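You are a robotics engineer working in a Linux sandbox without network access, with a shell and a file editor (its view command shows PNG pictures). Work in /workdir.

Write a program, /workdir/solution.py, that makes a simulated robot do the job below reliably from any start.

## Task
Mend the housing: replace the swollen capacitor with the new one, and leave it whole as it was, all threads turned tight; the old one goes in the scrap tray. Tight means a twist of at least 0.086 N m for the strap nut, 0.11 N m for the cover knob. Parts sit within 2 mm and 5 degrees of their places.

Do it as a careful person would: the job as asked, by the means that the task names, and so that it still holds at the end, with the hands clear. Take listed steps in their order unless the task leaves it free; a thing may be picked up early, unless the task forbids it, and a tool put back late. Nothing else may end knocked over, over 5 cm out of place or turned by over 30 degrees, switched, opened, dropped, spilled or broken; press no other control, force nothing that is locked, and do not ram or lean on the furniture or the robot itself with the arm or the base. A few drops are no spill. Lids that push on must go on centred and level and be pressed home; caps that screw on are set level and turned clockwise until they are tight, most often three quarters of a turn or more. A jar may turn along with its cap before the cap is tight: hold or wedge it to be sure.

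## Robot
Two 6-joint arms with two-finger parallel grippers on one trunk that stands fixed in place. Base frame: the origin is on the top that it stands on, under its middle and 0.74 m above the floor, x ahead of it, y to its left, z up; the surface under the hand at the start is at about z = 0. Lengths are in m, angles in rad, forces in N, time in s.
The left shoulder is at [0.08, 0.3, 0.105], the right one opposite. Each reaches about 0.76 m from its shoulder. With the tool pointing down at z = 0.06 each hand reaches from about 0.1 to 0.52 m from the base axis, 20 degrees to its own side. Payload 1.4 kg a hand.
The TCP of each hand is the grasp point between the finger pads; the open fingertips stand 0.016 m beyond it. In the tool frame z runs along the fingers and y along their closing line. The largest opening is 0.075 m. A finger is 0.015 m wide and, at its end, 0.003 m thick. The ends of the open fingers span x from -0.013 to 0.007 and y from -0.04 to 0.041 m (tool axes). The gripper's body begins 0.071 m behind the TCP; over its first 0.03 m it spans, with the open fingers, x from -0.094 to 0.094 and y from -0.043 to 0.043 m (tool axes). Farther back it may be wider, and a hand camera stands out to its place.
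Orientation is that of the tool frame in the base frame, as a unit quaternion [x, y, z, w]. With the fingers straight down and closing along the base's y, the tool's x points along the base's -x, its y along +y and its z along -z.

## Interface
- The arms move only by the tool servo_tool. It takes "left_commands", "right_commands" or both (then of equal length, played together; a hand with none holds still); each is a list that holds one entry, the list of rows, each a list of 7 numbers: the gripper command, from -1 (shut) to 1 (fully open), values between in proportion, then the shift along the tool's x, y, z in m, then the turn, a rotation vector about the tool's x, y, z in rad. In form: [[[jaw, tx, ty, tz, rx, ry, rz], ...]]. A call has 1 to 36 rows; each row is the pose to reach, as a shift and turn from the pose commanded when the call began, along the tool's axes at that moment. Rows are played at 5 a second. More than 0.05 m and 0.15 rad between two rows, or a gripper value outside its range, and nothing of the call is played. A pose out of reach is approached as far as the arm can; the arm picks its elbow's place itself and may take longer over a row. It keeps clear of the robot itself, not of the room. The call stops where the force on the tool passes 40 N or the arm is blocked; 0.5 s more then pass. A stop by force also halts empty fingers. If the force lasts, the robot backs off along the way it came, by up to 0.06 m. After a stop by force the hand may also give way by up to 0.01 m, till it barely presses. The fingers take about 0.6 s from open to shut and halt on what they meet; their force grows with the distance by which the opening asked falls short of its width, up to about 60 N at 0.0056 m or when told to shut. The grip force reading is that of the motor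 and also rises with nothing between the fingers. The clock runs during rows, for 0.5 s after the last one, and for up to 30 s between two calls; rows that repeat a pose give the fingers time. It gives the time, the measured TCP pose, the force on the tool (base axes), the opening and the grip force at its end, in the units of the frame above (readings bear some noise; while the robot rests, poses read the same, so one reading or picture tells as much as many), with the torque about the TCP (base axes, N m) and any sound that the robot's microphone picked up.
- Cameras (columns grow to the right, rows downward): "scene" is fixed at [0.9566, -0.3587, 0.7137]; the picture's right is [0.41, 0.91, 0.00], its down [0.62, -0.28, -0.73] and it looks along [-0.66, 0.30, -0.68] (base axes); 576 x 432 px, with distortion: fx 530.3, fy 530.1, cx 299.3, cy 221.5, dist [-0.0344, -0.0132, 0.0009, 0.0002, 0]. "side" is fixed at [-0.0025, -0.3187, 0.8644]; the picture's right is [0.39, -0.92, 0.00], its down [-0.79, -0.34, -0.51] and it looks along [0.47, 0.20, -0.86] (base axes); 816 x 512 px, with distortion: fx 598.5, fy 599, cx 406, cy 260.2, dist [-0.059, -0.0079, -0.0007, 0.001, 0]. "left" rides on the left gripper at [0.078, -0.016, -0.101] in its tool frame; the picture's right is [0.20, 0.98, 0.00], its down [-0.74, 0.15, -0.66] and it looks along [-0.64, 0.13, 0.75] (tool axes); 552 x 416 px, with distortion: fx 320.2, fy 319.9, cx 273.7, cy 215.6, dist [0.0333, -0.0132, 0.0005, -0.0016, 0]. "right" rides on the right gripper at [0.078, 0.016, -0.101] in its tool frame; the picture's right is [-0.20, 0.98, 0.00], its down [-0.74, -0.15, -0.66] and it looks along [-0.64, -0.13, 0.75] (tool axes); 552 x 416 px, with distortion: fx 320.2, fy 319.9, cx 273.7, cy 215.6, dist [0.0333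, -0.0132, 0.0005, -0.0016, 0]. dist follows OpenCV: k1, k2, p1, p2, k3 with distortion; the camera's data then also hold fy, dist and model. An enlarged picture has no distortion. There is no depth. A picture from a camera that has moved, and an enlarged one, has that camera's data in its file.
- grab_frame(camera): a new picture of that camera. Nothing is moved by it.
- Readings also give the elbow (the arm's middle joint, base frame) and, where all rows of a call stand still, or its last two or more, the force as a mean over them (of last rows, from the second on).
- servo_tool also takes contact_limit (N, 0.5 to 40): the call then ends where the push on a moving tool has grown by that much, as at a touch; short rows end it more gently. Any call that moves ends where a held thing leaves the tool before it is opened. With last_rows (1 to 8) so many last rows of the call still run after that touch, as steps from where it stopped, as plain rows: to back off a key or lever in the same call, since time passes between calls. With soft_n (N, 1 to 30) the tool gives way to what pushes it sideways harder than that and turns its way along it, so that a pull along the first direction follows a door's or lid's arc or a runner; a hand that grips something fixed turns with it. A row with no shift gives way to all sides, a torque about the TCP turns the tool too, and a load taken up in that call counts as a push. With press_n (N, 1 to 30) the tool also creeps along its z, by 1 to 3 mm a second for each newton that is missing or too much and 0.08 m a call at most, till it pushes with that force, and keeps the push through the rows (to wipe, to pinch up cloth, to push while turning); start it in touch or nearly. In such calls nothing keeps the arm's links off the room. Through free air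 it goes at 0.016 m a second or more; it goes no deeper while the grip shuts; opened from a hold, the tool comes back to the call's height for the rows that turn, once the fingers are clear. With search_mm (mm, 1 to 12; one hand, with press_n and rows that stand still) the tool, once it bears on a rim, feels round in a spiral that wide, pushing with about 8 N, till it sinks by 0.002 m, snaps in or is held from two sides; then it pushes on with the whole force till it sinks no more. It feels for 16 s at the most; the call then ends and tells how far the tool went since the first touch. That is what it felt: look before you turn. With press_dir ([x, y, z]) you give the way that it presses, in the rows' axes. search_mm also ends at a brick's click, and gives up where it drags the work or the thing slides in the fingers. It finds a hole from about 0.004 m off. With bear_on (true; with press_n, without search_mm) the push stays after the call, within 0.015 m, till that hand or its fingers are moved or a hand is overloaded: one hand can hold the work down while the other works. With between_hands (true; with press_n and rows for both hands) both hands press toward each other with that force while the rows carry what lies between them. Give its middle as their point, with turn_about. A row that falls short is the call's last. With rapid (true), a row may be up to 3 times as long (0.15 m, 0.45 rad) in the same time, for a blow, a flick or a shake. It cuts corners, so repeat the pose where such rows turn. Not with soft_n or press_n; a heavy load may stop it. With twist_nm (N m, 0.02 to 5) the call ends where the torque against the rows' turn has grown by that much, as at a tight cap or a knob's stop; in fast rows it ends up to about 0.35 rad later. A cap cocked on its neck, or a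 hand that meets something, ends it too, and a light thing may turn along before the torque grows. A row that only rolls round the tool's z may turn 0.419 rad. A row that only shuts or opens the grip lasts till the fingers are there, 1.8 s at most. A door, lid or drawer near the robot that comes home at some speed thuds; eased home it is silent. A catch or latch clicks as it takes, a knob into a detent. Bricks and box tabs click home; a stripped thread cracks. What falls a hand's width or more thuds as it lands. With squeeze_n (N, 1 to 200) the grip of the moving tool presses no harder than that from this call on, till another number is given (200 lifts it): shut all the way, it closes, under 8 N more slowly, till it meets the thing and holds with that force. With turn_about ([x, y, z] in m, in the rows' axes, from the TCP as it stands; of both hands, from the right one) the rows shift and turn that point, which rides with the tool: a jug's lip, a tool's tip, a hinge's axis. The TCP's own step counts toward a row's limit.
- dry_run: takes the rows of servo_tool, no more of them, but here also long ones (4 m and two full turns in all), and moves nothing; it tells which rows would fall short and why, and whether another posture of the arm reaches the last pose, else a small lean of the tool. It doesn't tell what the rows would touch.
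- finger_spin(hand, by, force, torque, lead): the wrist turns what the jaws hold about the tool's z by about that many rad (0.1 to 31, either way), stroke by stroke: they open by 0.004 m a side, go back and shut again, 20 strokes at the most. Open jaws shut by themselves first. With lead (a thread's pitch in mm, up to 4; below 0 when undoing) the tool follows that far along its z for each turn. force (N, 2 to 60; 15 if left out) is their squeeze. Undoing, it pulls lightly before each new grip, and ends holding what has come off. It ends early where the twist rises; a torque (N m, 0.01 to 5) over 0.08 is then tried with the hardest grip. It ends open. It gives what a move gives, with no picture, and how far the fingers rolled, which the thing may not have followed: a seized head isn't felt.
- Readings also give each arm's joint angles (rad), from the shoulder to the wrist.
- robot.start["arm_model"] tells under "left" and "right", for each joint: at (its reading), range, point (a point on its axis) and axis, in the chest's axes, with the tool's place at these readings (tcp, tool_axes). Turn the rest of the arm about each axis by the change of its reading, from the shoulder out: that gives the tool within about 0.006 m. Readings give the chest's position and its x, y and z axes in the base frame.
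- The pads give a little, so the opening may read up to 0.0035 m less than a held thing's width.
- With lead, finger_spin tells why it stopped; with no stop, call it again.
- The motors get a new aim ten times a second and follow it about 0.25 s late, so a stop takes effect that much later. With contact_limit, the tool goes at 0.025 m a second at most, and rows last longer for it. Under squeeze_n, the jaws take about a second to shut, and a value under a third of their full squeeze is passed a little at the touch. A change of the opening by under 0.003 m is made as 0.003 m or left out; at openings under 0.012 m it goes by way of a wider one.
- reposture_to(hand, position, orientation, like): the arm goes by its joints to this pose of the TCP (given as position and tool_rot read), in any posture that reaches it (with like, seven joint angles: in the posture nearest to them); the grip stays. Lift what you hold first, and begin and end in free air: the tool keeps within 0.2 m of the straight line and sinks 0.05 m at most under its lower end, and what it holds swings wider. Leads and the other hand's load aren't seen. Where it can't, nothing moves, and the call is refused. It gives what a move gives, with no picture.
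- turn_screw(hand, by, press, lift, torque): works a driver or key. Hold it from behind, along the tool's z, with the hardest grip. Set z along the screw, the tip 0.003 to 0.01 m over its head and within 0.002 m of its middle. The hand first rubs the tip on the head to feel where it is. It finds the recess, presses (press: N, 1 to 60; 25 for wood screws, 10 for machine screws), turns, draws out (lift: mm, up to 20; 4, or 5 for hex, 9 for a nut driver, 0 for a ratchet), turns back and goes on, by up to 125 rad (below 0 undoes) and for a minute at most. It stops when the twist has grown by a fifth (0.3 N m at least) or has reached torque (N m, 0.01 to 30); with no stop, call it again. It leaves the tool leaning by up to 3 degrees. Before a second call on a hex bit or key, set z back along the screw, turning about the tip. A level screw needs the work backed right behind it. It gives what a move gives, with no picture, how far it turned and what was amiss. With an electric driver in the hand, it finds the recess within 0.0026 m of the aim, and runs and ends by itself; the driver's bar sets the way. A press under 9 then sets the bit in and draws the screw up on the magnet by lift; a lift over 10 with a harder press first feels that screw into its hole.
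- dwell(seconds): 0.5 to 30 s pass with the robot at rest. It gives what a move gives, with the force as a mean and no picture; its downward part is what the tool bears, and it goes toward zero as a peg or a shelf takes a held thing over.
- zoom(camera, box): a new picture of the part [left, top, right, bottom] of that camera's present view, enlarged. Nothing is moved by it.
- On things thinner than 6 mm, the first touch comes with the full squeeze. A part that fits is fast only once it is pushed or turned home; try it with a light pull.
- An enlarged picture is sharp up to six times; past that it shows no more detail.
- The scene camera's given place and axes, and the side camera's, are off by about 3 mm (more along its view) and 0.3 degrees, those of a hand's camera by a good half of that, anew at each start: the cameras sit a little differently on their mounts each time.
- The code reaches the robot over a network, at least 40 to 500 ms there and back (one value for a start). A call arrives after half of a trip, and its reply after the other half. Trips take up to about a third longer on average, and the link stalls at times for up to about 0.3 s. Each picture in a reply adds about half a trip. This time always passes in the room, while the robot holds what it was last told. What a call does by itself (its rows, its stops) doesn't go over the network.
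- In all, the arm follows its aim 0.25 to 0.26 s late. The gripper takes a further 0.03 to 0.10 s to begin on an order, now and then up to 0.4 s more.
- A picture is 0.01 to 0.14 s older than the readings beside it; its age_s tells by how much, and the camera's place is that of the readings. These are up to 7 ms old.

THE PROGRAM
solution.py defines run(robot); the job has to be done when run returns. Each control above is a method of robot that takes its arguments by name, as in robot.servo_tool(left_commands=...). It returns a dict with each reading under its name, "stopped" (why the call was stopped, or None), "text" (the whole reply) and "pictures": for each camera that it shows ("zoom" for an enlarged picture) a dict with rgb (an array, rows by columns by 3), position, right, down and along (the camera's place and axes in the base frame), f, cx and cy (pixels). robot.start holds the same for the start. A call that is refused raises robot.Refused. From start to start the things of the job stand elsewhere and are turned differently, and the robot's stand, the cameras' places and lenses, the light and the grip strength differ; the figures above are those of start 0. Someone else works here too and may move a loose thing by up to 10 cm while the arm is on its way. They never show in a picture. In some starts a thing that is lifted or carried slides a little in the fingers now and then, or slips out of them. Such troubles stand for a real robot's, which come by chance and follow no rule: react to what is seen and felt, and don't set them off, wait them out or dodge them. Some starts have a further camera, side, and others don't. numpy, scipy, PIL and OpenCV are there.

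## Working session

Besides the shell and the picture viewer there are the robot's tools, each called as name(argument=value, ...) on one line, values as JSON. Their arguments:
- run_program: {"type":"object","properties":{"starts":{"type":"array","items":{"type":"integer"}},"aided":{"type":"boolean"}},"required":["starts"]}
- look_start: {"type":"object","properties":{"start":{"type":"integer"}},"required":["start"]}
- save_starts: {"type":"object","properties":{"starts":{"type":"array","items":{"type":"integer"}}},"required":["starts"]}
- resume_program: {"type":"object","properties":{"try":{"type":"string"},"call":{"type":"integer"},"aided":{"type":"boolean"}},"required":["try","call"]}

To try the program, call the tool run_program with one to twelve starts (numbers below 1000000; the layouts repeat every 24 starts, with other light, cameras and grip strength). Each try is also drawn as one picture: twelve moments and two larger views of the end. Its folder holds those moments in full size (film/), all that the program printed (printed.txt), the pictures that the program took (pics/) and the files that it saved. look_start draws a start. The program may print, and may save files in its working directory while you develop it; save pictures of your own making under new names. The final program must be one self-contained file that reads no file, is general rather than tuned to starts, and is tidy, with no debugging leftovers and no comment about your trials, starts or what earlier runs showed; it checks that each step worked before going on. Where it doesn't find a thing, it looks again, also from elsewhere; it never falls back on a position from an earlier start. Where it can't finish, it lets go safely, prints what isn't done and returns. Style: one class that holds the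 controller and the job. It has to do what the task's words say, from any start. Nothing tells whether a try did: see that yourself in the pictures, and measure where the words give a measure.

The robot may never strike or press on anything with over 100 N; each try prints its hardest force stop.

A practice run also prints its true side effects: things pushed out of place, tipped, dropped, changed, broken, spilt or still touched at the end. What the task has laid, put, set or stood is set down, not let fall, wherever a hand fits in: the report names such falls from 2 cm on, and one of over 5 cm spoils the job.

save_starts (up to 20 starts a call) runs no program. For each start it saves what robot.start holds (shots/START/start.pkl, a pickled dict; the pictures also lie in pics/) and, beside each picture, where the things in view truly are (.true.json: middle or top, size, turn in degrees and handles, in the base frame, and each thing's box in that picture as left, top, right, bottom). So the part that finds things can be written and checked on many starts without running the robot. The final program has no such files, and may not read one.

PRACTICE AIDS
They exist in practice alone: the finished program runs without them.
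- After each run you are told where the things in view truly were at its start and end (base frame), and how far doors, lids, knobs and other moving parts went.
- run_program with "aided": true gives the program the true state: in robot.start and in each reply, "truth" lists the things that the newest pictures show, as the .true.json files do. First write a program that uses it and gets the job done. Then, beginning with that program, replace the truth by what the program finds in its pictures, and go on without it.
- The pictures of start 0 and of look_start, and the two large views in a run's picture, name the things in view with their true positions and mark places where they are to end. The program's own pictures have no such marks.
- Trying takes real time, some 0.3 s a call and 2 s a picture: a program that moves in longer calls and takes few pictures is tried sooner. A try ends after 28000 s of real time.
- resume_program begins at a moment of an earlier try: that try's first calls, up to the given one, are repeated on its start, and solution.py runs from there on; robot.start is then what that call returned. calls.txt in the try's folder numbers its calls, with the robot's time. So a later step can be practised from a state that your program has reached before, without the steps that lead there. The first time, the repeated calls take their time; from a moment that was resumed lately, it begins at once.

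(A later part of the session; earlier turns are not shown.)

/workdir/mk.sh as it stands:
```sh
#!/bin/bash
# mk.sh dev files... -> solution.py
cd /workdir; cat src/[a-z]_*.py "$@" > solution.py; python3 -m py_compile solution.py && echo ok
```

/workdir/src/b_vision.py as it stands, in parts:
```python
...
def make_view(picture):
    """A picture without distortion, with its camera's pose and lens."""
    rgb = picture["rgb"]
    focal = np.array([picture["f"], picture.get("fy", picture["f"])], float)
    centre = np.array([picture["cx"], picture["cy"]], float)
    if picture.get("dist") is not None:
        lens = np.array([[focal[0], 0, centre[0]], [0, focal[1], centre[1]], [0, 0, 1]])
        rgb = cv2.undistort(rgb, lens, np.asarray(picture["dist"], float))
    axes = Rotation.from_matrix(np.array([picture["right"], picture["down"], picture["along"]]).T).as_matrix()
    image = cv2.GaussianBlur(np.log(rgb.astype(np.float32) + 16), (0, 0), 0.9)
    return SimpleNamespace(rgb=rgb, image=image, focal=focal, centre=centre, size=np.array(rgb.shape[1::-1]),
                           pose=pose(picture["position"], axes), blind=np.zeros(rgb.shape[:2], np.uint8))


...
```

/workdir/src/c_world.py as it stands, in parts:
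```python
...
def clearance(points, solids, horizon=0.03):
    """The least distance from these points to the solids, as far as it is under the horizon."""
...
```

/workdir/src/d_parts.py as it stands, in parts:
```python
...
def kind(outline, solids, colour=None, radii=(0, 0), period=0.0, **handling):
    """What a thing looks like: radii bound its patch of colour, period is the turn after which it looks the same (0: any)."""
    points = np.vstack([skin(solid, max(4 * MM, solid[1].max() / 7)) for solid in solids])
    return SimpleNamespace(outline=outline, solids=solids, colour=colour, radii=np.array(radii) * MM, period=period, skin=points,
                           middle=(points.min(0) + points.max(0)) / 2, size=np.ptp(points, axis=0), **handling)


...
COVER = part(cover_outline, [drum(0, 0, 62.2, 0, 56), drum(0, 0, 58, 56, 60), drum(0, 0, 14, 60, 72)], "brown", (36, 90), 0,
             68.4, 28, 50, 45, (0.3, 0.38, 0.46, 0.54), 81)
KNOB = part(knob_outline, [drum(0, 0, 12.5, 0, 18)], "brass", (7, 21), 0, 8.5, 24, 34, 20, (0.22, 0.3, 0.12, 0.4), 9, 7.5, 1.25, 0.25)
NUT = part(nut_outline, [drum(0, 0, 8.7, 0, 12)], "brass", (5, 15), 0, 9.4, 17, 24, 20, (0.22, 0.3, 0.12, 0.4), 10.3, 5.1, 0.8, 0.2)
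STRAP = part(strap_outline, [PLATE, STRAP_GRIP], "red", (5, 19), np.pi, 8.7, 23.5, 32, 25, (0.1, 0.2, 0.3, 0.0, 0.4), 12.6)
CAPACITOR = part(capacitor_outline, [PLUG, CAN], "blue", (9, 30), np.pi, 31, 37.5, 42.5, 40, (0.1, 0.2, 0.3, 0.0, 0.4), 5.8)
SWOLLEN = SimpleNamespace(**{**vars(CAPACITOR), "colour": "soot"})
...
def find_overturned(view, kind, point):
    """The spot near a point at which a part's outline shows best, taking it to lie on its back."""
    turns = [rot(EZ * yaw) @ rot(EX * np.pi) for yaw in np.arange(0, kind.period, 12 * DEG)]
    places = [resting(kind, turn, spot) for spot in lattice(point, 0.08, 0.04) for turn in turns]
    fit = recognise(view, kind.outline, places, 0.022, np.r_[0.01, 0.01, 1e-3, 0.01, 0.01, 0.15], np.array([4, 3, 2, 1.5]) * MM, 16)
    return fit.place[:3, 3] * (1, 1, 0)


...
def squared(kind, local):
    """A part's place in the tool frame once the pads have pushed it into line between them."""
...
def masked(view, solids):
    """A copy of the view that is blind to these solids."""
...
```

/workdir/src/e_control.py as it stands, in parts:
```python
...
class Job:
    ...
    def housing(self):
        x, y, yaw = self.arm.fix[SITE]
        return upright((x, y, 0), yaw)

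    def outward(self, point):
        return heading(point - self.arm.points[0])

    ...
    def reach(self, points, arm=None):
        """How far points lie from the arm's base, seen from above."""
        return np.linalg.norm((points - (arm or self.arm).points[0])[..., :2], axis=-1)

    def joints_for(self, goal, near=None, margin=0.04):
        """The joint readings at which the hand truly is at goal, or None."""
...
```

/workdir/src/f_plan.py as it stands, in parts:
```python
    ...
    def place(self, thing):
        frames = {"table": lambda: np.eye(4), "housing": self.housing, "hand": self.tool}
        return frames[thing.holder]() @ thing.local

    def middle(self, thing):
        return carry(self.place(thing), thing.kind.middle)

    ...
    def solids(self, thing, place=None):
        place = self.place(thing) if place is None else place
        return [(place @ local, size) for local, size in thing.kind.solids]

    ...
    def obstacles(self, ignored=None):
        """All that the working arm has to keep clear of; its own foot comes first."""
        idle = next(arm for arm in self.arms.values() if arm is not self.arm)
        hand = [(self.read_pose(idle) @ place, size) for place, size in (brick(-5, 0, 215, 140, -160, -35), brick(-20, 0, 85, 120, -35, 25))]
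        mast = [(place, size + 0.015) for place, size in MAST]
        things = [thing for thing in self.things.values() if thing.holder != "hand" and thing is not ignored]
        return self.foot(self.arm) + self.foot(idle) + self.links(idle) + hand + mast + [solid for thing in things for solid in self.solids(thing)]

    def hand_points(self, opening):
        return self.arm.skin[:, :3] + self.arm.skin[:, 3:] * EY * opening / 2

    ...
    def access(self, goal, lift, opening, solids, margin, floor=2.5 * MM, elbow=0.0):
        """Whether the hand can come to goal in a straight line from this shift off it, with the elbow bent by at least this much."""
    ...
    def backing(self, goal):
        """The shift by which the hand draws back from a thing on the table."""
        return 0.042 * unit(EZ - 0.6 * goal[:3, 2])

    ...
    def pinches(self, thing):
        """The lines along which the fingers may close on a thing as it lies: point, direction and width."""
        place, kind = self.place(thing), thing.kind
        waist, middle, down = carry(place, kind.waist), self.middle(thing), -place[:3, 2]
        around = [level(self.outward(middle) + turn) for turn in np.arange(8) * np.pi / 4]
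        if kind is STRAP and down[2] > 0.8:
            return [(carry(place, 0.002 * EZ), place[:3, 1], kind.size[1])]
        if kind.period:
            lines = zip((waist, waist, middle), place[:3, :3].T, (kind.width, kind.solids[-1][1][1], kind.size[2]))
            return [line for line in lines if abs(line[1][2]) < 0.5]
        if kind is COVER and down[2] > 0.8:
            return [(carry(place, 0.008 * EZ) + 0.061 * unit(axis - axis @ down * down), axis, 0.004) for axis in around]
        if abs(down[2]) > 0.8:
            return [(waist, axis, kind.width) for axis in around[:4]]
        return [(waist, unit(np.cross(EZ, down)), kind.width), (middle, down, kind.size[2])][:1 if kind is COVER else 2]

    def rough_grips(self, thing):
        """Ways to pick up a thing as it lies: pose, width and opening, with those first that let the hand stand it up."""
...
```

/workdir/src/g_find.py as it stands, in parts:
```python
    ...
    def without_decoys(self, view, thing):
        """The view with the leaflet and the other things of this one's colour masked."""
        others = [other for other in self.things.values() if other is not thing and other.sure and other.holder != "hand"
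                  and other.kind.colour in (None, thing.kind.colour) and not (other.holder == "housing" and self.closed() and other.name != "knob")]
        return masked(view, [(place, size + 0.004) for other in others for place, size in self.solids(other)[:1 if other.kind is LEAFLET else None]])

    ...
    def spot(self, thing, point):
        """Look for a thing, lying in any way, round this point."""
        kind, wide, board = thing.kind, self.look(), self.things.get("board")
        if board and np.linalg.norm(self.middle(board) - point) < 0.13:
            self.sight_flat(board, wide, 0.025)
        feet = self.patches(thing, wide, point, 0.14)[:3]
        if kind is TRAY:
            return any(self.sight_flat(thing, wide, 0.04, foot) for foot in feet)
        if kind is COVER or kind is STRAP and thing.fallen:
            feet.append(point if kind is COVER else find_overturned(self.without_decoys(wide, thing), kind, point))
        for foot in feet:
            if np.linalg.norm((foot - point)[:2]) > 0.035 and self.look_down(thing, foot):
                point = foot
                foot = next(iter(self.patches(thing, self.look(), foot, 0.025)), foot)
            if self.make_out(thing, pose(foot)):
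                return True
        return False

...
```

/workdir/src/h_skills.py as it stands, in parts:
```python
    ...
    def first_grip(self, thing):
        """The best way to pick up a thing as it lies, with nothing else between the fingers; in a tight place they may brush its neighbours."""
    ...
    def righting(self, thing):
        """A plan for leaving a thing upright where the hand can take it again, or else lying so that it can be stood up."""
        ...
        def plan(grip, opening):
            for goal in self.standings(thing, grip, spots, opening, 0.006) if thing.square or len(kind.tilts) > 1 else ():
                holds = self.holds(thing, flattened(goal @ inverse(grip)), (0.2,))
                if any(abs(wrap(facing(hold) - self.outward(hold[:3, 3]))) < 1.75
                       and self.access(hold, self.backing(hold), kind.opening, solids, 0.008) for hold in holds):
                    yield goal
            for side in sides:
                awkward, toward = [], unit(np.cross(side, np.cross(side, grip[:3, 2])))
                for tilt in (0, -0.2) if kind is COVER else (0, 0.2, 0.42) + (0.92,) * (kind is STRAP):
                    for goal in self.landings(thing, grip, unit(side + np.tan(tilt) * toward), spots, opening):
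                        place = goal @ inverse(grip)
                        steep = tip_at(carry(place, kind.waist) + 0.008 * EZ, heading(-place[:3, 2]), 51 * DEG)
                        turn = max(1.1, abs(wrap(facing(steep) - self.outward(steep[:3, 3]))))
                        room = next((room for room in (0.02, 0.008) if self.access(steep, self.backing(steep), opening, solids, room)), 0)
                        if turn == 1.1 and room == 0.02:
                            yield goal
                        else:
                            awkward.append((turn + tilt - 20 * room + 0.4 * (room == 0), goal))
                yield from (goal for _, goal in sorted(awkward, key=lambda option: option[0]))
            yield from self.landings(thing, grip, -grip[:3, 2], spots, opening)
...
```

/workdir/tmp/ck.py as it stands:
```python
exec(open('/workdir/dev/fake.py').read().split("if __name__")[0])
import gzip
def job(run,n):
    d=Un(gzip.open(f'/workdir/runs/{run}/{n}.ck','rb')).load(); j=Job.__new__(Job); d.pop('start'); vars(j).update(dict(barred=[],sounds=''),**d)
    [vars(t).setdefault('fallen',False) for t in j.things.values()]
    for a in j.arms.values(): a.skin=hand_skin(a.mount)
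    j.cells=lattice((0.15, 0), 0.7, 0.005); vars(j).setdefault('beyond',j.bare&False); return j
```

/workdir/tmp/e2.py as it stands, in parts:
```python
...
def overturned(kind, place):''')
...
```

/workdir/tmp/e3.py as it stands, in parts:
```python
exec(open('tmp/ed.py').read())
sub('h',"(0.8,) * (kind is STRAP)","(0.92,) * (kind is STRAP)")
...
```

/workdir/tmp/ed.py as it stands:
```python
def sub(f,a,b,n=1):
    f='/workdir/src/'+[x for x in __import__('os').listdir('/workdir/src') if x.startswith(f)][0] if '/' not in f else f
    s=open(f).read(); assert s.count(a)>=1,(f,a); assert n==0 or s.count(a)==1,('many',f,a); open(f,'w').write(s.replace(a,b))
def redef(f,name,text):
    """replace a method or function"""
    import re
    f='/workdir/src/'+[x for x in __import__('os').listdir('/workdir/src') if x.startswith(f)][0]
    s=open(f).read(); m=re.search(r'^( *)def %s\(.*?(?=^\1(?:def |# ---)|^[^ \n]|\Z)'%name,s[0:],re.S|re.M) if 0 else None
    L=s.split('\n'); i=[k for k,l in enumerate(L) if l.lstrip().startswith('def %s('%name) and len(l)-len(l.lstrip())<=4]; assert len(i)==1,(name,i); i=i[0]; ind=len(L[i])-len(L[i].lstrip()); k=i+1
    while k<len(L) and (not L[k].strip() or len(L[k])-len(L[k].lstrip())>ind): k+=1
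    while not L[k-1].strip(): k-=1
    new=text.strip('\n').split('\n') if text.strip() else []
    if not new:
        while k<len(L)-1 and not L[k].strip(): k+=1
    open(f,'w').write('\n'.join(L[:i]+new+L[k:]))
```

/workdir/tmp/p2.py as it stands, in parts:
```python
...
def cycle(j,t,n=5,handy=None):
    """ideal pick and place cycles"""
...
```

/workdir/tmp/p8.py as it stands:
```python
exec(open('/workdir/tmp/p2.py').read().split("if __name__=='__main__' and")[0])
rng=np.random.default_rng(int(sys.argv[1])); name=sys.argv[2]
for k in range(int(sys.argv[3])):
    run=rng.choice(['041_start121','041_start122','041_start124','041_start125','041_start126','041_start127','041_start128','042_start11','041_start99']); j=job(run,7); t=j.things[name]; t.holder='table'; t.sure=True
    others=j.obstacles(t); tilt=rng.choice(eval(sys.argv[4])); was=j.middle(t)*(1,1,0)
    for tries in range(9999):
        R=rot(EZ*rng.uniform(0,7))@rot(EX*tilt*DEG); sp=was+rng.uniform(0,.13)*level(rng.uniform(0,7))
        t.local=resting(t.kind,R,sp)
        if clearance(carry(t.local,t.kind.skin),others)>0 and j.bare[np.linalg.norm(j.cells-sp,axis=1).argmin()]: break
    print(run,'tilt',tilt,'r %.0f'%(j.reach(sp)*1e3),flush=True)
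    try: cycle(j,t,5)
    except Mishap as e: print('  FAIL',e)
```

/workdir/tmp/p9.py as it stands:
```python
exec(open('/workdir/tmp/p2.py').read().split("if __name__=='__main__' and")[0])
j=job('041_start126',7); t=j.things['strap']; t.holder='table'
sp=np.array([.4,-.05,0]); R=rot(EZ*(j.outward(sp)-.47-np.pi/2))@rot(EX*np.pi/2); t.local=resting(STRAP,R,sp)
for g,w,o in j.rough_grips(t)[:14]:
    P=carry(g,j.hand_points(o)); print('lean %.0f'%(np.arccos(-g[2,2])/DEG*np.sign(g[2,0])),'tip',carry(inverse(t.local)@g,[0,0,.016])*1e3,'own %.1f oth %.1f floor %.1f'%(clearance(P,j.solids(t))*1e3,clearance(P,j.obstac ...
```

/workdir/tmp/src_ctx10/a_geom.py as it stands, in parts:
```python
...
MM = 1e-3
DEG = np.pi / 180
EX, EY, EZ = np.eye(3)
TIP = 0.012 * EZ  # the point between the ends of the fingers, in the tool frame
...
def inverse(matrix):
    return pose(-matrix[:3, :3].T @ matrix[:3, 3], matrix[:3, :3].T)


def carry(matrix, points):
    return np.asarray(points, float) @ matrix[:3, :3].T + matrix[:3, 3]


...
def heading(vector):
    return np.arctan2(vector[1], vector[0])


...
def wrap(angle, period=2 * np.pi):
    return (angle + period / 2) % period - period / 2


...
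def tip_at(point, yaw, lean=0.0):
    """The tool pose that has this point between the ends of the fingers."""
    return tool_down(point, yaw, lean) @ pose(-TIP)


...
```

```bash
cd /workdir; cat > tmp/e4.py <<'E'
exec(open('tmp/ed.py').read())
sub('b','''        rgb = cv2.undistort(rgb, lens, np.asarray(picture["dist"], float))
''','''        maps = cv2.initUndistortRectifyMap(lens, np.asarray(picture["dist"], float), None, lens, rgb.shape[1::-1], cv2.CV_32FC1)
        rgb = cv2.remap(rgb, *maps, cv2.INTER_LINEAR, borderMode=cv2.BORDER_REPLICATE)
''')
redef('d','part','''
def part(outline, solids, colour, radii, period, hold, waist, width, opening, squeeze, leans, entry, rest=0.0, pitch=0.0, twist=0.0):
    """A part of the housing, in mm: the heights at which it is held for fitting and when it lies tumbled, its width there, the height
    over its seat at which it first meets the housing, and that at which its thread begins. At the torque twist it counts as tight."""
    shape = kind(outline, solids, colour, radii, period, hold=hold * MM, waist=waist * MM * EZ, width=width * MM, opening=opening * MM,
                 squeeze=squeeze, leans=leans, entry=entry * MM, rest=rest * MM, pitch=pitch * MM, twist=twist)
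    shape.tilts = (0, 0.15, 0.3, 0.45) if shape.size[2] < 0.02 else (0,)  # those from which it settles upright
    return shape
''')
sub('d',"68.4, 28, 50","68.4, 68.4, 28, 50"); sub('d',"0, 8.5, 24, 34","0, 8.5, 8.7, 24, 34"); sub('d',"0, 9.4, 17, 24","0, 9.4, 7.7, 17, 24")
sub('d',"np.pi, 8.7, 23.5","np.pi, 8.7, 11, 23.5"); sub('d',"np.pi, 31, 37.5","np.pi, 31, 24.7, 37.5")
sub('g',"find_overturned(self.without_decoys(wide, thing), kind, point)","find_overturned(masked(wide, self.obstacles(thing)), kind, point)")
E
python3 tmp/e4.py; ./mk.sh; python3 tmp/p8.py 1 strap 8 "[180]" > tmp/o1 & python3 tmp/p8.py 2 strap 8 "[90]"; wait; cat tmp/o1
```

```text
ok
042_start11 tilt 90 r 269
  lean -28 slant 62 -> tilt 26 land lean 36 [115.   130.     6.75] turn 1.34 3s
  done after 1
041_start124 tilt 90 r 395
  lean -53 slant 84 -> tilt 90 land lean -42 [-125.  100.    7.] turn -0.02 10s
  lean -10 slant 90 -> tilt 90 land lean -10 [-100.  125.    7.] turn 0.47 7s
  lean 0 slant 90 -> tilt 90 land lean 0 [485. 175.   7.] turn 1.06 4s
  lean 0 slant 90 -> tilt 90 land lean 0 [485. 175.   7.] turn 1.06 4s
  lean 0 slant 90 -> tilt 90 land lean 0 [485. 175.   7.] turn 1.06 4s
  LOOP
041_start128 tilt 90 r 388
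  lean -40 slant 50 -> tilt 9 land lean 41 [200.   175.     6.75] turn -2.04 1s
  done after 1
041_start121 tilt 90 r 360
  lean 0 slant 90 -> tilt 90 land lean 0 [545. 275.   7.] turn -0.47 5s
  lean 0 slant 90 -> tilt 90 land lean -0 [545. 275.   7.] turn -0.47 5s
  lean 0 slant 90 -> tilt 90 land lean 0 [545. 275.   7.] turn -0.47 5s
  lean 0 slant 90 -> tilt 90 land lean -0 [545. 275.   7.] turn -0.47 4s
  lean 0 slant 90 -> tilt 90 land lean -0 [545. 275.   7.] turn -0.47 4s
  LOOP
041_start124 tilt 90 r 461
  lean -49 slant 90 -> tilt 90 land lean -38 [-125.  100.    7.] turn -0.02 6s
  lean -10 slant 90 -> tilt 90 land lean -10 [-100.  125.    7.] turn 0.47 7s
  lean 0 slant 90 -> tilt 90 land lean nan [485. 175.   7.] turn 1.06 4s
  lean 0 slant 90 -> tilt 90 land lean nan [485. 175.   7.] turn 1.06 4s
  lean -0 slant 90 -> tilt 90 land lean nan [485. 175.   7.] turn 1.06 4s
  LOOP
042_start11 tilt 90 r 459
  lean -51 slant 72 -> tilt 90 land lean -51 [385. 370.   7.] turn 0.25 3s
  lean 0 slant 90 -> tilt 90 land lean -0 [385. 430.   7.] turn 0.56 2s
  lean 0 slant 90 -> tilt 90 land lean 0 [385. 430.   7.] turn 0.56 2s
  lean 0 slant 90 -> tilt 90 land lean 0 [385. 430.   7.] turn 0.56 2s
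  lean 0 slant 90 -> tilt 90 land lean -0 [385. 430.   7.] turn 0.56 2s
  LOOP
041_start121 tilt 90 r 435
  lean -53 slant 72 -> tilt 90 land lean -42 [455. 250.   7.] turn -1.05 18s
  lean 0 slant 90 -> tilt 90 land lean -0 [485. 260.   7.] turn -1.06 1s
  lean 0 slant 90 -> tilt 90 land lean -0 [485. 260.   7.] turn -1.06 1s
  lean -0 slant 90 -> tilt 90 land lean -0 [485. 260.   7.] turn -1.06 1s
  lean 0 slant 90 -> tilt 90 land lean -0 [485. 260.   7.] turn -1.06 1s
  LOOP
041_start99 tilt 90 r 415
  lean 0 slant 90 -> tilt 90 land lean -0 [505. 315.   7.] turn -0.49 4s
  lean 0 slant 90 -> tilt 90 land lean -0 [300. 200.   7.] turn 0.22 0s
  lean 0 slant 90 -> tilt 90 land lean -0 [300. 200.   7.] turn 0.22 0s
  lean 0 slant 90 -> tilt 90 land lean -0 [300. 200.   7.] turn 0.22 0s
  lean 0 slant 90 -> tilt 90 land lean -0 [300. 200.   7.] turn 0.22 0s
  LOOP
041_start126 tilt 180 r 329
  FAIL the strap lies where the hand cannot take it
041_start126 tilt 180 r 208
  lean -28 slant 152 -> tilt 135 land lean 37 [ 555. -235.    7.] turn 1.57 4s
  lean -10 slant 90 -> tilt 90 land lean -10 [ 505. -255.    7.] turn 1.06 1s
  lean 0 slant 90 -> tilt 90 land lean -0 [400. -50.   7.] turn -0.47 1s
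  lean 0 slant 90 -> tilt 90 land lean -0 [400. -50.   7.] turn -0.47 1s
  lean -0 slant 90 -> tilt 90 land lean -0 [400. -50.   7.] turn -0.47 1s
  LOOP
041_start125 tilt 180 r 379
  FAIL the strap lies where the hand cannot take it
041_start127 tilt 180 r 231
  lean -28 slant 152 -> tilt 135 land lean -37 [  60. -115.    7.] turn -1.05 3s
  lean -51 slant 39 -> tilt 0 land lean 39 [ 505.   -315.      6.75] turn 0.64 0s
  done after 2
041_start99 tilt 180 r 381
  lean 0 slant 180 -> tilt 143 land lean -37 [-55. 110.   7.] turn -1.04 3s
  lean -28 slant 90 -> tilt 90 land lean -28 [505. 315.   7.] turn -0.56 1s
  lean 0 slant 90 -> tilt 90 land lean -0 [300. 200.   7.] turn 0.22 0s
  lean 0 slant 90 -> tilt 90 land lean -0 [300. 200.   7.] turn 0.22 0s
  lean 0 slant 90 -> tilt 90 land lean -0 [300. 200.   7.] turn 0.22 0s
  LOOP
041_start124 tilt 180 r 388
  FAIL the strap lies where the hand cannot take it
041_start99 tilt 180 r 391
  lean -10 slant 170 -> tilt 142 land lean 37 [230. 315.   7.] turn 0.87 3s
  lean 0 slant 90 -> tilt 90 land lean 0 [555. 315.   7.] turn -0.47 4s
  lean 0 slant 90 -> tilt 90 land lean -0 [555. 315.   7.] turn -0.47 4s
  lean 0 slant 90 -> tilt 90 land lean -0 [555. 315.   7.] turn -0.47 4s
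  lean -0 slant 90 -> tilt 90 land lean -0 [555. 315.   7.] turn -0.47 4s
  LOOP
041_start121 tilt 180 r 293
  FAIL the strap lies where the hand cannot take it<string>:13: RuntimeWarning: invalid value encountered in arccos
```

```bash
cd /workdir; python3 tmp/p9.py | head -14
```

```text
lean -51 tip [ 0.   -1.41  5.56] own -0.5 oth 17.7 floor 0.2 False
lean -53 tip [ 0.   -1.21  5.41] own -0.5 oth 16.8 floor -1.1 False
lean -49 tip [-0.   -1.59  5.72] own -0.5 oth 18.6 floor 0.2 False
lean -56 tip [ 0.   -0.91  5.2 ] own -0.5 oth 15.1 floor -9.4 False
lean -51 tip [0.   1.59 5.56] own -0.5 oth 19.5 floor 3.2 True
lean -58 tip [ 0.   -0.71  5.06] own -0.4 oth 14.0 floor -15.0 False
lean -53 tip [0.   1.79 5.41] own -0.4 oth 18.6 floor 1.9 False
lean -49 tip [-0.    1.41  5.72] own -0.5 oth 20.2 floor 3.2 True
lean -56 tip [0.   2.09 5.2 ] own 0.1 oth 17.2 floor -6.4 False
lean -51 tip [0.   4.59 5.56] own 1.5 oth 21.1 floor 6.2 True
lean -58 tip [0.   2.29 5.06] own 0.4 oth 15.9 floor -12.0 False
lean -53 tip [0.   4.79 5.41] own 1.4 oth 20.4 floor 4.9 True
lean -49 tip [-0.    4.41  5.72] own 1.6 oth 21.9 floor 6.2 True
lean -56 tip [0.   5.09 5.2 ] own 1.4 oth 19.0 floor -3.4 False
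```

```bash
cd /workdir; cat > tmp/e5.py <<'E'
exec(open('tmp/ed.py').read())
sub('d',"np.pi, 8.7, 11, 23.5","np.pi, 8.7, 13.7, 23.5")
sub('f',"waist, middle, down = carry(place, kind.waist), self.middle(thing), -place[:3, 2]","waist, middle, down = carry(place, kind.hold * EZ if place[2, 2] > 0.8 else kind.waist), self.middle(thing), -place[:3, 2]")
E
python3 tmp/e5.py; ./mk.sh; python3 tmp/p9.py | head -6; python3 tmp/p8.py 1 strap 8 "[180]" > tmp/o1 2>/dev/null & python3 tmp/p8.py 2 strap 8 "[90]" 2>/dev/null; wait; cat tmp/o1
```

```text
ok
lean -51 tip [-0.   -1.41  8.26] own 2.2 oth 17.6 floor 0.2 False
lean -53 tip [-0.   -1.21  8.11] own 2.2 oth 16.7 floor -1.1 False
lean -49 tip [-0.   -1.59  8.42] own 2.2 oth 18.5 floor 0.2 False
lean -56 tip [ 0.   -0.91  7.9 ] own 2.2 oth 15.0 floor -9.4 False
lean -51 tip [-0.    1.59  8.26] own 2.2 oth 19.4 floor 3.2 True
lean -58 tip [ 0.   -0.71  7.76] own 2.3 oth 13.9 floor -15.0 False
042_start11 tilt 90 r 269
  lean -28 slant 62 -> tilt 26 land lean 36 [115.   130.     6.75] turn 1.08 2s
  done after 1
041_start124 tilt 90 r 395
  lean -53 slant 84 -> tilt 90 land lean -42 [-125.  100.    7.] turn -0.02 10s
  lean -51 slant 39 -> tilt 9 land lean 30 [200.    -5.     6.75] turn -0.80 0s
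  done after 2
041_start128 tilt 90 r 388
  lean 0 slant 90 -> tilt 90 land lean 0 [200. 175.   7.] turn -1.06 18s
  lean -51 slant 39 -> tilt 9 land lean 30 [200.   175.     6.75] turn -2.05 0s
  done after 2
041_start121 tilt 90 r 360
  lean 0 slant 90 -> tilt 90 land lean 0 [545. 275.   7.] turn -0.47 5s
  lean -51 slant 39 -> tilt 9 land lean 30 [425.   265.     6.75] turn -1.48 0s
  done after 2
041_start124 tilt 90 r 461
  lean -49 slant 90 -> tilt 90 land lean -38 [-125.  100.    7.] turn -0.02 7s
  lean -51 slant 39 -> tilt 9 land lean 30 [200.    -5.     6.75] turn -1.02 0s
  done after 2
042_start11 tilt 90 r 459
  lean -51 slant 72 -> tilt 90 land lean -51 [385. 370.   7.] turn 0.25 3s
  lean -51 slant 39 -> tilt 9 land lean 30 [115.   130.     6.75] turn 1.32 0s
  done after 2
041_start121 tilt 90 r 435
  lean -53 slant 72 -> tilt 90 land lean -42 [455. 250.   7.] turn -1.05 22s
  lean -51 slant 39 -> tilt 9 land lean 30 [425.   265.     6.75] turn -1.59 0s
  done after 2
041_start99 tilt 90 r 415
  lean 0 slant 90 -> tilt 90 land lean 0 [505. 315.   7.] turn -0.99 4s
  lean -51 slant 39 -> tilt 9 land lean 30 [270.   200.     6.75] turn 1.05 0s
  done after 2
041_start126 tilt 180 r 329
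  FAIL the strap lies where the hand cannot take it
041_start126 tilt 180 r 208
  lean -28 slant 152 -> tilt 135 land lean 37 [ 555. -235.    7.] turn 1.57 4s
  lean -10 slant 90 -> tilt 90 land lean -10 [ 515. -290.    7.] turn 0.56 3s
  lean -51 slant 39 -> tilt 9 land lean 30 [ 475.   -255.      6.75] turn -1.52 0s
  done after 3
041_start125 tilt 180 r 379
  FAIL the strap lies where the hand cannot take it
041_start127 tilt 180 r 231
  lean -28 slant 152 -> tilt 135 land lean -37 [  60. -115.    7.] turn -1.05 3s
  lean -51 slant 39 -> tilt 9 land lean 30 [ 505.   -315.      6.75] turn -2.96 0s
  done after 2
041_start99 tilt 180 r 381
  lean 0 slant 180 -> tilt 143 land lean -37 [-55. 110.   7.] turn -1.04 3s
  lean -49 slant 41 -> tilt 9 land lean 32 [505.   315.     6.75] turn -1.12 0s
  done after 2
041_start124 tilt 180 r 388
  FAIL the strap lies where the hand cannot take it
041_start99 tilt 180 r 391
  lean -10 slant 170 -> tilt 142 land lean 37 [230. 315.   7.] turn 0.87 4s
  lean -51 slant 39 -> tilt 9 land lean 30 [270.   200.     6.75] turn -2.61 0s
  done after 2
041_start121 tilt 180 r 293
  FAIL the strap lies where the hand cannot take it
```

```bash
cd /workdir; cat > tmp/p9.py <<'E'
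s=open('/workdir/tmp/p8.py').read().replace("    try: cycle(j,t,5)\n    except Mishap as e: print('  FAIL',e)","""    try: j.first_grip(t)
    except Mishap as e:
        print('  from housing %.0f, clear %.0f'%(np.linalg.norm(sp-j.housing()[:3,3])*1e3,clearance(carry(t.local,t.kind.skin),others)*1e3),'turn %.2f'%wrap(heading(t.local[:3,0])-j.outward(sp)))
        o=[]
        for g,w,op in j.rough_grips(t):
            P=carry(g,j.hand_points(w+.45*(op-w)))
            if j.joints_for(g) is not None: o.append((round(clearance(P,others)*1e3,1),round(clearance(P,j.solids(t))*1e3,1),round(P[:,2].min()*1e3,1),round(np.arccos(-g[2,2])/DEG*np.sign(g[2,0]))))
        print('  ',np.array(sorted(o)[::-1][:3]).tolist())
""")
exec(s)
E
python3 tmp/p9.py 1 strap 8 "[180]" 2>&1 | grep -B1 -A1 from
```

```text
041_start126 tilt 180 r 329
  from housing 330, clear 17 turn 1.99
   [[-5.0, 3.6, 12.5, -10.0], [-6.6, 3.6, 9.5, -10.0], [-9.6, 3.6, 6.5, -10.0]]
--
041_start125 tilt 180 r 379
  from housing 544, clear 9 turn 1.49
   [[-10.1, 3.6, -11.7, 45.0], [-10.7, 3.6, -8.7, 45.0], [-11.3, 3.6, -5.7, 45.0]]
--
041_start124 tilt 180 r 388
  from housing 429, clear 9 turn 1.79
   [[-0.2, 3.6, 11.4, 34.0], [-0.3, 3.6, 8.4, 34.0], [-0.4, 3.6, 5.4, 34.0]]
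--
041_start121 tilt 180 r 293
  from housing 475, clear 16 turn 0.20
   [[-2.3, 3.6, -11.4, -58.0], [-2.7, 3.6, -8.4, -58.0], [-3.1, 3.6, -5.4, -58.0]]
```

```bash
cd /workdir; sed -i "s/t=j.things\[name\]; t.holder='table'/t=j.things[name]; t.local=j.place(t); t.holder='table'/" tmp/p8.py; f(){ python3 tmp/p8.py "$@" 2>/dev/null | grep -E "done|LOOP|FAIL|NO L" | sed 's/  */ /g;s/done after //;s/lies where.*//' | tr '\n' ';'; echo " <- $2 $4"; }; (f 1 strap 10 "[180]"; f 3 "nut 1" 10 "[90,180]") > tmp/o1 & f 2 strap 8 "[90]"; f 4 knob 10 "[90,180]"; wait; cat tmp/o1
```

```text
 2; 2; 2; 2; 2; 2; 2; 2; <- strap [90]
 2; 1; 2; 2; 3; 2; 2; 2; 1; 2; <- knob [90,180]
 3; 3; 2; 3; 2; 3; 2; 2; 2; 2; <- strap [180]
 2; 1; 2; 3; 3; 3; 1; 2; 2; 2; <- nut 1 [90,180]
```

```bash
cd /workdir; timeout 500 python3 tmp/p8.py 5 cover 7 "[180]" > tmp/o1 2>/dev/null & timeout 500 python3 tmp/p8.py 6 cover 7 "[90,180]" 2>/dev/null; wait; cat tmp/o1
```

```text
041_start126 tilt 180 r 177
  lean -45 slant 135 -> tilt 90 land lean 45 [ 285.  -290.    62.1] turn -1.39 2s
  lean 0 slant 90 -> tilt 90 land lean 11 [ 550.   -230.     62.19] turn 1.03 5s
  lean -51 slant 39 -> tilt 0 land lean 39 [ 285. -290.   36.] turn 0.86 0s
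  done after 3
041_start126 tilt 180 r 231
  lean -45 slant 135 -> tilt 90 land lean 45 [ 285.   -290.     62.19] turn -1.39 2s
  lean 0 slant 90 -> tilt 90 land lean -11 [ 550.   -230.     62.17] turn 1.03 5s
  lean -51 slant 39 -> tilt 0 land lean 39 [ 285. -290.   36.] turn 1.68 0s
  done after 3
042_start11 tilt 180 r 237
  lean -45 slant 135 -> tilt 79 land lean 56 [520.  285.   62.2] turn 1.72 3s
  FAIL the cover lies where the hand cannot take it
041_start126 tilt 180 r 256
  lean -45 slant 135 -> tilt 90 land lean 45 [ 285.   -290.     62.18] turn -1.39 2s
  lean 0 slant 90 -> tilt 90 land lean 11 [ 550.   -230.     62.17] turn 1.03 4s
  lean -51 slant 39 -> tilt 0 land lean 39 [ 285. -290.   36.] turn -0.07 0s
  done after 3
041_start122 tilt 180 r 359
  lean -45 slant 135 -> tilt 79 land lean 56 [ 545.   -180.     62.19] turn 1.73 3s
  FAIL the cover lies where the hand cannot take it
042_start11 tilt 180 r 235
  lean -45 slant 135 -> tilt 79 land lean 56 [520.  285.   62.2] turn 1.72 3s
  FAIL the cover lies where the hand cannot take it
041_start128 tilt 180 r 422
  lean -45 slant 135 -> tilt 79 land lean 56 [390.   -75.    62.15] turn 1.73 1s
  FAIL the cover lies where the hand cannot take it
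041_start128 tilt 180 r 421
  lean -45 slant 135 -> tilt 79 land lean 56 [390.   -75.    62.16] turn 1.73 1s
  FAIL the cover lies where the hand cannot take it
042_start11 tilt 180 r 217
  lean -45 slant 135 -> tilt 79 land lean 56 [520.   285.    62.18] turn 1.72 3s
  FAIL the cover lies where the hand cannot take it
041_start124 tilt 180 r 441
  lean -45 slant 135 -> tilt 79 land lean 56 [550.   235.    62.18] turn 1.73 3s
  FAIL the cover lies where the hand cannot take it
041_start99 tilt 180 r 371
  lean -45 slant 135 -> tilt 79 land lean 56 [555.   290.    62.16] turn 1.73 1s
  FAIL the cover lies where the hand cannot take it
041_start122 tilt 180 r 452
  lean -45 slant 135 -> tilt 79 land lean 56 [ 545.   -180.     62.18] turn 1.73 4s
  FAIL the cover lies where the hand cannot take it
041_start121 tilt 180 r 245
  lean -45 slant 135 -> tilt 79 land lean 56 [545.   260.    62.18] turn 1.73 4s
  FAIL the cover lies where the hand cannot take it
041_start125 tilt 180 r 390
  lean -45 slant 135 -> tilt 79 land lean 56 [540.   260.    62.15] turn 1.73 3s
  FAIL the cover lies where the hand cannot take it
```

```bash
cd /workdir; cat > tmp/p9.py <<'E'
exec(open('/workdir/tmp/p2.py').read().split("if __name__=='__main__' and")[0])
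for run in ('041_start128','041_start122','042_start11'):
    j=job(run,7); t=j.things['cover']; t.local=overturned(COVER,t.local); t.sure=True
    g,w,o=j.first_grip(t); loc=inverse(g)@j.place(t); t.holder,t.local,t.square,t.width=("hand",squared(t.kind,loc),True,w); j.held=t
    spots=j.spots(t,j.housing()[:3,3]); print(run,len(spots),np.sort(j.reach(spots)*1e3).round().tolist(), 'grip pt',carry(inverse(t.local),TIP)*1e3,'hand z',inverse(t.local)[:3,2],'x',inverse(t.local)[:3,0])
    out=[]
    for goal in islice(j.righting(t)(inverse(t.local),w+.022),30):
        P=goal@t.local; out.append('r%.0f/t%.0f/%.1f'%(j.reach(P[:3,3])*1e3,np.arccos(P[2,2].clip(-1,1))/DEG,wrap(heading(-P[:3,2])-j.outward(P[:3,3]))))
    print(' '.join(out))
print(j.arm.low,j.arm.high)
E
python3 tmp/p9.py
```

```text
041_start128 13 [181.0, 375.0, 403.0, 403.0, 414.0, 427.0, 431.0, 446.0, 454.0, 472.0, 474.0, 490.0, 499.0] grip pt [-59.5  -13.61   7.12] hand z [-0.18  0.68  0.71] x [ 0.18 -0.68  0.71]
r447/t79/-1.7 r492/t90/-1.7 r483/t90/-1.7 r467/t90/-1.7 r465/t90/-1.7 r447/t90/-1.7 r439/t90/-1.7 r484/t79/2.0 r475/t79/2.0 r459/t79/2.0 r457/t79/2.0 r439/t79/2.0 r431/t79/2.0 r484/t90/-2.0 r484/t90/2.0 r474/t90/2.0 r474/t90/-2.0 r458/t90/2.0 r457/t90/-2.0 r457/t90/2.0 r438/t90/2.0 r438/t90/-2.0 r431/t90/2.0 r431/t90/-2.0 r388/t90/2.0 r441/t135/-1.0 r435/t135/-1.2 r454/t135/-1.2 r447/t135/-1.5 r441/t135/-1.7
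041_start122 40 [155.0, 156.0, 350.0, 354.0, 361.0, 367.0, 370.0, 388.0, 388.0, 388.0, 396.0, 398.0, 408.0, 417.0, 420.0, 422.0, 423.0, 427.0, 437.0, 439.0, 441.0, 446.0, 446.0, 447.0, 449.0, 453.0, 455.0, 456.0, 465.0, 468.0, 470.0, 473.0, 474.0, 481.0, 486.0, 492.0, 494.0, 496.0, 499.0, 500.0] grip pt [ 32.84 -51.45   7.12] hand z [0.61 0.36 0.71] x [-0.61 -0.36  0.71]
r493/t79/1.7 r489/t79/1.7 r485/t79/1.7 r479/t79/1.7 r382/t79/-1.7 r361/t79/-1.7 r161/t90/-1.3 r160/t90/-1.3 r152/t79/-1.6 r151/t79/-1.6 r493/t90/1.7 r489/t90/1.7 r485/t90/1.7 r479/t90/1.7 r474/t90/1.7 r458/t90/1.7 r449/t90/1.7 r432/t90/1.7 r420/t90/1.7 r413/t90/-1.7 r401/t90/1.7 r401/t90/-1.7 r391/t90/-1.7 r391/t90/1.7 r382/t90/-1.7 r360/t90/-1.7 r344/t90/-1.7 r484/t79/-2.0 r484/t79/2.0 r484/t79/-2.0
042_start11 40 [157.0, 169.0, 178.0, 180.0, 186.0, 192.0, 197.0, 203.0, 205.0, 205.0, 224.0, 244.0, 328.0, 329.0, 356.0, 357.0, 358.0, 360.0, 362.0, 365.0, 380.0, 384.0, 385.0, 387.0, 388.0, 392.0, 400.0, 407.0, 411.0, 412.0, 414.0, 418.0, 425.0, 431.0, 437.0, 437.0, 441.0, 442.0, 455.0, 460.0] grip pt [ 20.49 -57.49   7.12] hand z [0.67 0.21 0.71] x [-0.67 -0.21  0.71]
r454/t79/1.7 r449/t79/1.7 r435/t79/1.7 r434/t79/1.7 r430/t79/1.7 r430/t79/1.7 r424/t79/1.7 r419/t79/1.7 r412/t79/1.7 r407/t79/1.7 r405/t79/1.7 r405/t79/1.7 r400/t79/1.7 r394/t79/1.7 r385/t79/1.7 r381/t79/1.7 r454/t90/1.7 r449/t90/1.7 r435/t90/1.7 r434/t90/1.7 r430/t90/1.7 r430/t90/1.7 r424/t90/1.7 r419/t90/1.7 r412/t90/1.7 r407/t90/1.7 r405/t90/1.7 r405/t90/1.7 r400/t90/1.7 r394/t90/1.7
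[-2.58 -1.54  0.03 -1.54  0.03 -2.06] [3.02 2.06 3.05 1.54 3.11 2.06]
```

```bash
cd /workdir; cat > tmp/e6.py <<'E'
exec(open('tmp/ed.py').read())
sub('h',"awkward.append((turn + tilt - 20 * room + 0.4 * (room == 0), goal))","awkward.append((turn + abs(tilt) - 20 * room + (room == 0) * max(0.4, 8 * self.reach(steep[:3, 3]) - 2.7), goal))")
E
python3 tmp/e6.py; ./mk.sh; timeout 550 python3 tmp/p8.py 5 cover 7 "[180]" > tmp/o1 2>/dev/null & timeout 550 python3 tmp/p8.py 6 cover 7 "[90,180]" 2>/dev/null | sed 's/  */ /g'; wait; sed 's/  */ /g' tmp/o1
```

```text
ok
041_start126 tilt 180 r 177
 lean -45 slant 135 -> tilt 90 land lean 45 [ 285. -290. 62.1] turn -1.39 2s
 lean 0 slant 90 -> tilt 90 land lean 0 [465. -55. 62.1] turn 1.03 4s
 lean -51 slant 39 -> tilt 0 land lean 39 [ 285. -290. 36.] turn 1.44 0s
 done after 3
041_start126 tilt 180 r 231
 lean -45 slant 135 -> tilt 90 land lean 45 [ 285. -290. 62.19] turn -1.39 2s
 lean 0 slant 90 -> tilt 90 land lean -0 [465. -55. 62.19] turn 1.03 4s
 lean -51 slant 39 -> tilt 0 land lean 39 [ 285. -290. 36.] turn 1.53 0s
 done after 3
042_start11 tilt 180 r 237
 lean -45 slant 135 -> tilt 90 land lean 45 [440. 315. 62.2] turn 1.71 3s
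 FAIL the cover lies where the hand cannot take it
041_start126 tilt 180 r 256
 lean -45 slant 135 -> tilt 90 land lean 45 [ 285. -290. 62.18] turn -1.39 1s
 lean 0 slant 90 -> tilt 90 land lean -0 [465. -55. 62.18] turn 1.03 4s
 lean -51 slant 39 -> tilt 0 land lean 39 [ 285. -290. 36.] turn 1.48 0s
 done after 3
041_start122 tilt 180 r 359
 lean -45 slant 135 -> tilt 90 land lean 45 [ 215. -280. 62.19] turn -1.32 4s
 lean 0 slant 90 -> tilt 90 land lean 0 [ 545. -270. 62.19] turn -1.03 9s
 lean -51 slant 39 -> tilt 0 land lean 39 [320. -65. 36.] turn 1.83 0s
 done after 3
042_start11 tilt 180 r 235
 lean -45 slant 135 -> tilt 90 land lean 45 [440. 315. 62.2] turn 1.71 3s
 FAIL the cover lies where the hand cannot take it
041_start128 tilt 180 r 422
 lean -45 slant 135 -> tilt 90 land lean 45 [ 75. 120. 62.15] turn 1.60 1s
 lean -10 slant 100 -> tilt 90 land lean -10 [ 110. -100. 62.14] turn -1.26 8s
 lean -51 slant 39 -> tilt 0 land lean 39 [325. -35. 36.] turn -2.69 0s
 done after 3
041_start128 tilt 180 r 421
 lean -45 slant 135 -> tilt 90 land lean 45 [ 75. 120. 62.16] turn 1.60 1s
 lean -10 slant 100 -> tilt 90 land lean -10 [ 110. -100. 62.15] turn -1.26 8s
 lean -51 slant 39 -> tilt 0 land lean 39 [325. -35. 36.] turn 2.89 0s
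 done after 3
042_start11 tilt 180 r 217
 lean -45 slant 135 -> tilt 90 land lean 45 [440. 315. 62.18] turn 1.71 3s
 FAIL the cover lies where the hand cannot take it
041_start124 tilt 180 r 441
 lean -45 slant 135 -> tilt 90 land lean 45 [-40. 140. 62.18] turn -1.36 3s
 lean -40 slant 52 -> tilt 90 land lean -38 [420. 280. 62.19] turn -0.26 5s
 lean -51 slant 39 -> tilt 0 land lean 39 [420. 280. 36.] turn 0.44 0s
 done after 3
041_start99 tilt 180 r 371
 lean -45 slant 135 -> tilt 90 land lean 45 [120. -70. 62.16] turn 1.70 1s
 lean 0 slant 90 -> tilt 90 land lean -0 [355. 90. 62.16] turn 1.01 5s
 lean -51 slant 39 -> tilt 0 land lean 39 [325. 85. 36.] turn 2.70 0s
 done after 3
041_start122 tilt 180 r 452
 lean -45 slant 135 -> tilt 90 land lean 45 [ 215. -280. 62.18] turn -1.32 4s
 lean 0 slant 90 -> tilt 90 land lean 0 [ 545. -270. 62.18] turn 1.03 10s
 lean -51 slant 39 -> tilt 0 land lean 39 [320. -65. 36.] turn 1.97 0s
 done after 3
041_start121 tilt 180 r 245
 lean -45 slant 135 -> tilt 90 land lean 45 [-160. -5. 62.18] turn -1.70 4s
 FAIL the cover lies where the hand cannot take it
041_start125 tilt 180 r 390
 lean -45 slant 135 -> tilt 90 land lean 45 [290. 30. 62.15] turn -1.70 3s
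 lean 0 slant 90 -> tilt 90 land lean 0 [535. 290. 62.16] turn -1.03 7s
 lean -51 slant 39 -> tilt 0 land lean 39 [320. 80. 36.] turn 1.83 0s
 done after 3
```

```bash
cd /workdir; cat > tmp/e6.py <<'E'
exec(open('tmp/ed.py').read())
sub('h',"""                        steep = tip_at(carry(place, kind.waist) + 0.008 * EZ, heading(-place[:3, 2]), 51 * DEG)
""","""                        waist = carry(place, kind.waist) + 0.008 * EZ
                        steep, plumb = tip_at(waist, heading(-place[:3, 2]), 51 * DEG), tip_at(waist, heading(place[:3, 2]))
""")
sub('h',"""awkward.append((turn + abs(tilt) - 20 * room + (room == 0) * max(0.4, 8 * self.reach(steep[:3, 3]) - 2.7), goal))""",
"""cost = -20 * room if room else 0.4 if self.access(plumb, self.backing(plumb), opening, solids, 0.008, elbow=0.4) else 1.2
                            awkward.append((turn + abs(tilt) + cost, goal))""")
E
python3 tmp/e6.py; ./mk.sh; f(){ timeout 280 python3 tmp/p8.py "$@" 2>/dev/null | grep -E "done|LOOP|FAIL|NO L" | sed 's/  */ /g;s/done after //;s/lies where.*//' | tr '\n' ';'; echo " <- $2 $4"; }; (f 5 cover 7 "[180]"; f 3 "nut 1" 6 "[90,180]";  f 3 "new capacitor" 6 "[90,180]") > tmp/o1 & f 6 cover 7 "[90,180]"; f 7 cover 8 "[90]"; f 1 strap 5 "[90,180]"; wait; cat tmp/o1
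```

```text
ok
 3; 3; 3; 3; 3; 3; FAIL the cover ; <- cover [90,180]
 FAIL the cover ; 2; 2; 2; 1; 2; 1; 1; <- cover [90]
 3; 2; FAIL the strap ; 2; 3; <- strap [90,180]
 FAIL the cover ; 3; 3; 3; 3; 3; 3; <- cover [180]
 2; 1; 2; 3; 3; 3; <- nut 1 [90,180]
 LOOP; LOOP; LOOP; LOOP; LOOP; LOOP; <- new capacitor [90,180]
```

```bash
cd /workdir; wc -l src/*.py solution.py; ls; cat tmp/p8.py; cat tmp/f.sh
```

```text
   165 src/a_geom.py
   324 src/b_vision.py
   111 src/c_world.py
   308 src/d_parts.py
   306 src/e_control.py
   248 src/f_plan.py
   292 src/g_find.py
   618 src/h_skills.py
  2372 solution.py
  4744 total
__pycache__
dev
mk.sh
pics
runs
shots
solution.py
src
start0
tmp
exec(open('/workdir/tmp/p2.py').read().split("if __name__=='__main__' and")[0])
rng=np.random.default_rng(int(sys.argv[1])); name=sys.argv[2]
for k in range(int(sys.argv[3])):
    run=rng.choice(['041_start121','041_start122','041_start124','041_start125','041_start126','041_start127','041_start128','042_start11','041_start99']); j=job(run,7); t=j.things[name]; t.local=j.place(t); t.holder='table'; t.sure=True
    others=j.obstacles(t); tilt=rng.choice(eval(sys.argv[4])); was=j.middle(t)*(1,1,0)
    for tries in range(9999):
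        R=rot(EZ*rng.uniform(0,7))@rot(EX*tilt*DEG); sp=was+rng.uniform(0,.13)*level(rng.uniform(0,7))
        t.local=resting(t.kind,R,sp)
        if clearance(carry(t.local,t.kind.skin),others)>0 and j.bare[np.linalg.norm(j.cells-sp,axis=1).argmin()]: break
    print(run,'tilt',tilt,'r %.0f'%(j.reach(sp)*1e3),flush=True)
    try: cycle(j,t,5)
    except Mishap as e: print('  FAIL',e)
export OMP_NUM_THREADS=1; cd /workdir; a=(); b=(); i=0
for k in "$@"; do if ((i%2)); then b+=($k); else a+=($k); fi; ((i++)); done
(timeout 560 python3 dev/fake.py "${a[@]}" | uniq | cut -c1-700 > tmp/fa.txt & timeout 560 python3 dev/fake.py "${b[@]}" | uniq | cut -c1-700 > tmp/fb.txt; wait); cat tmp/fa.txt tmp/fb.txt
```

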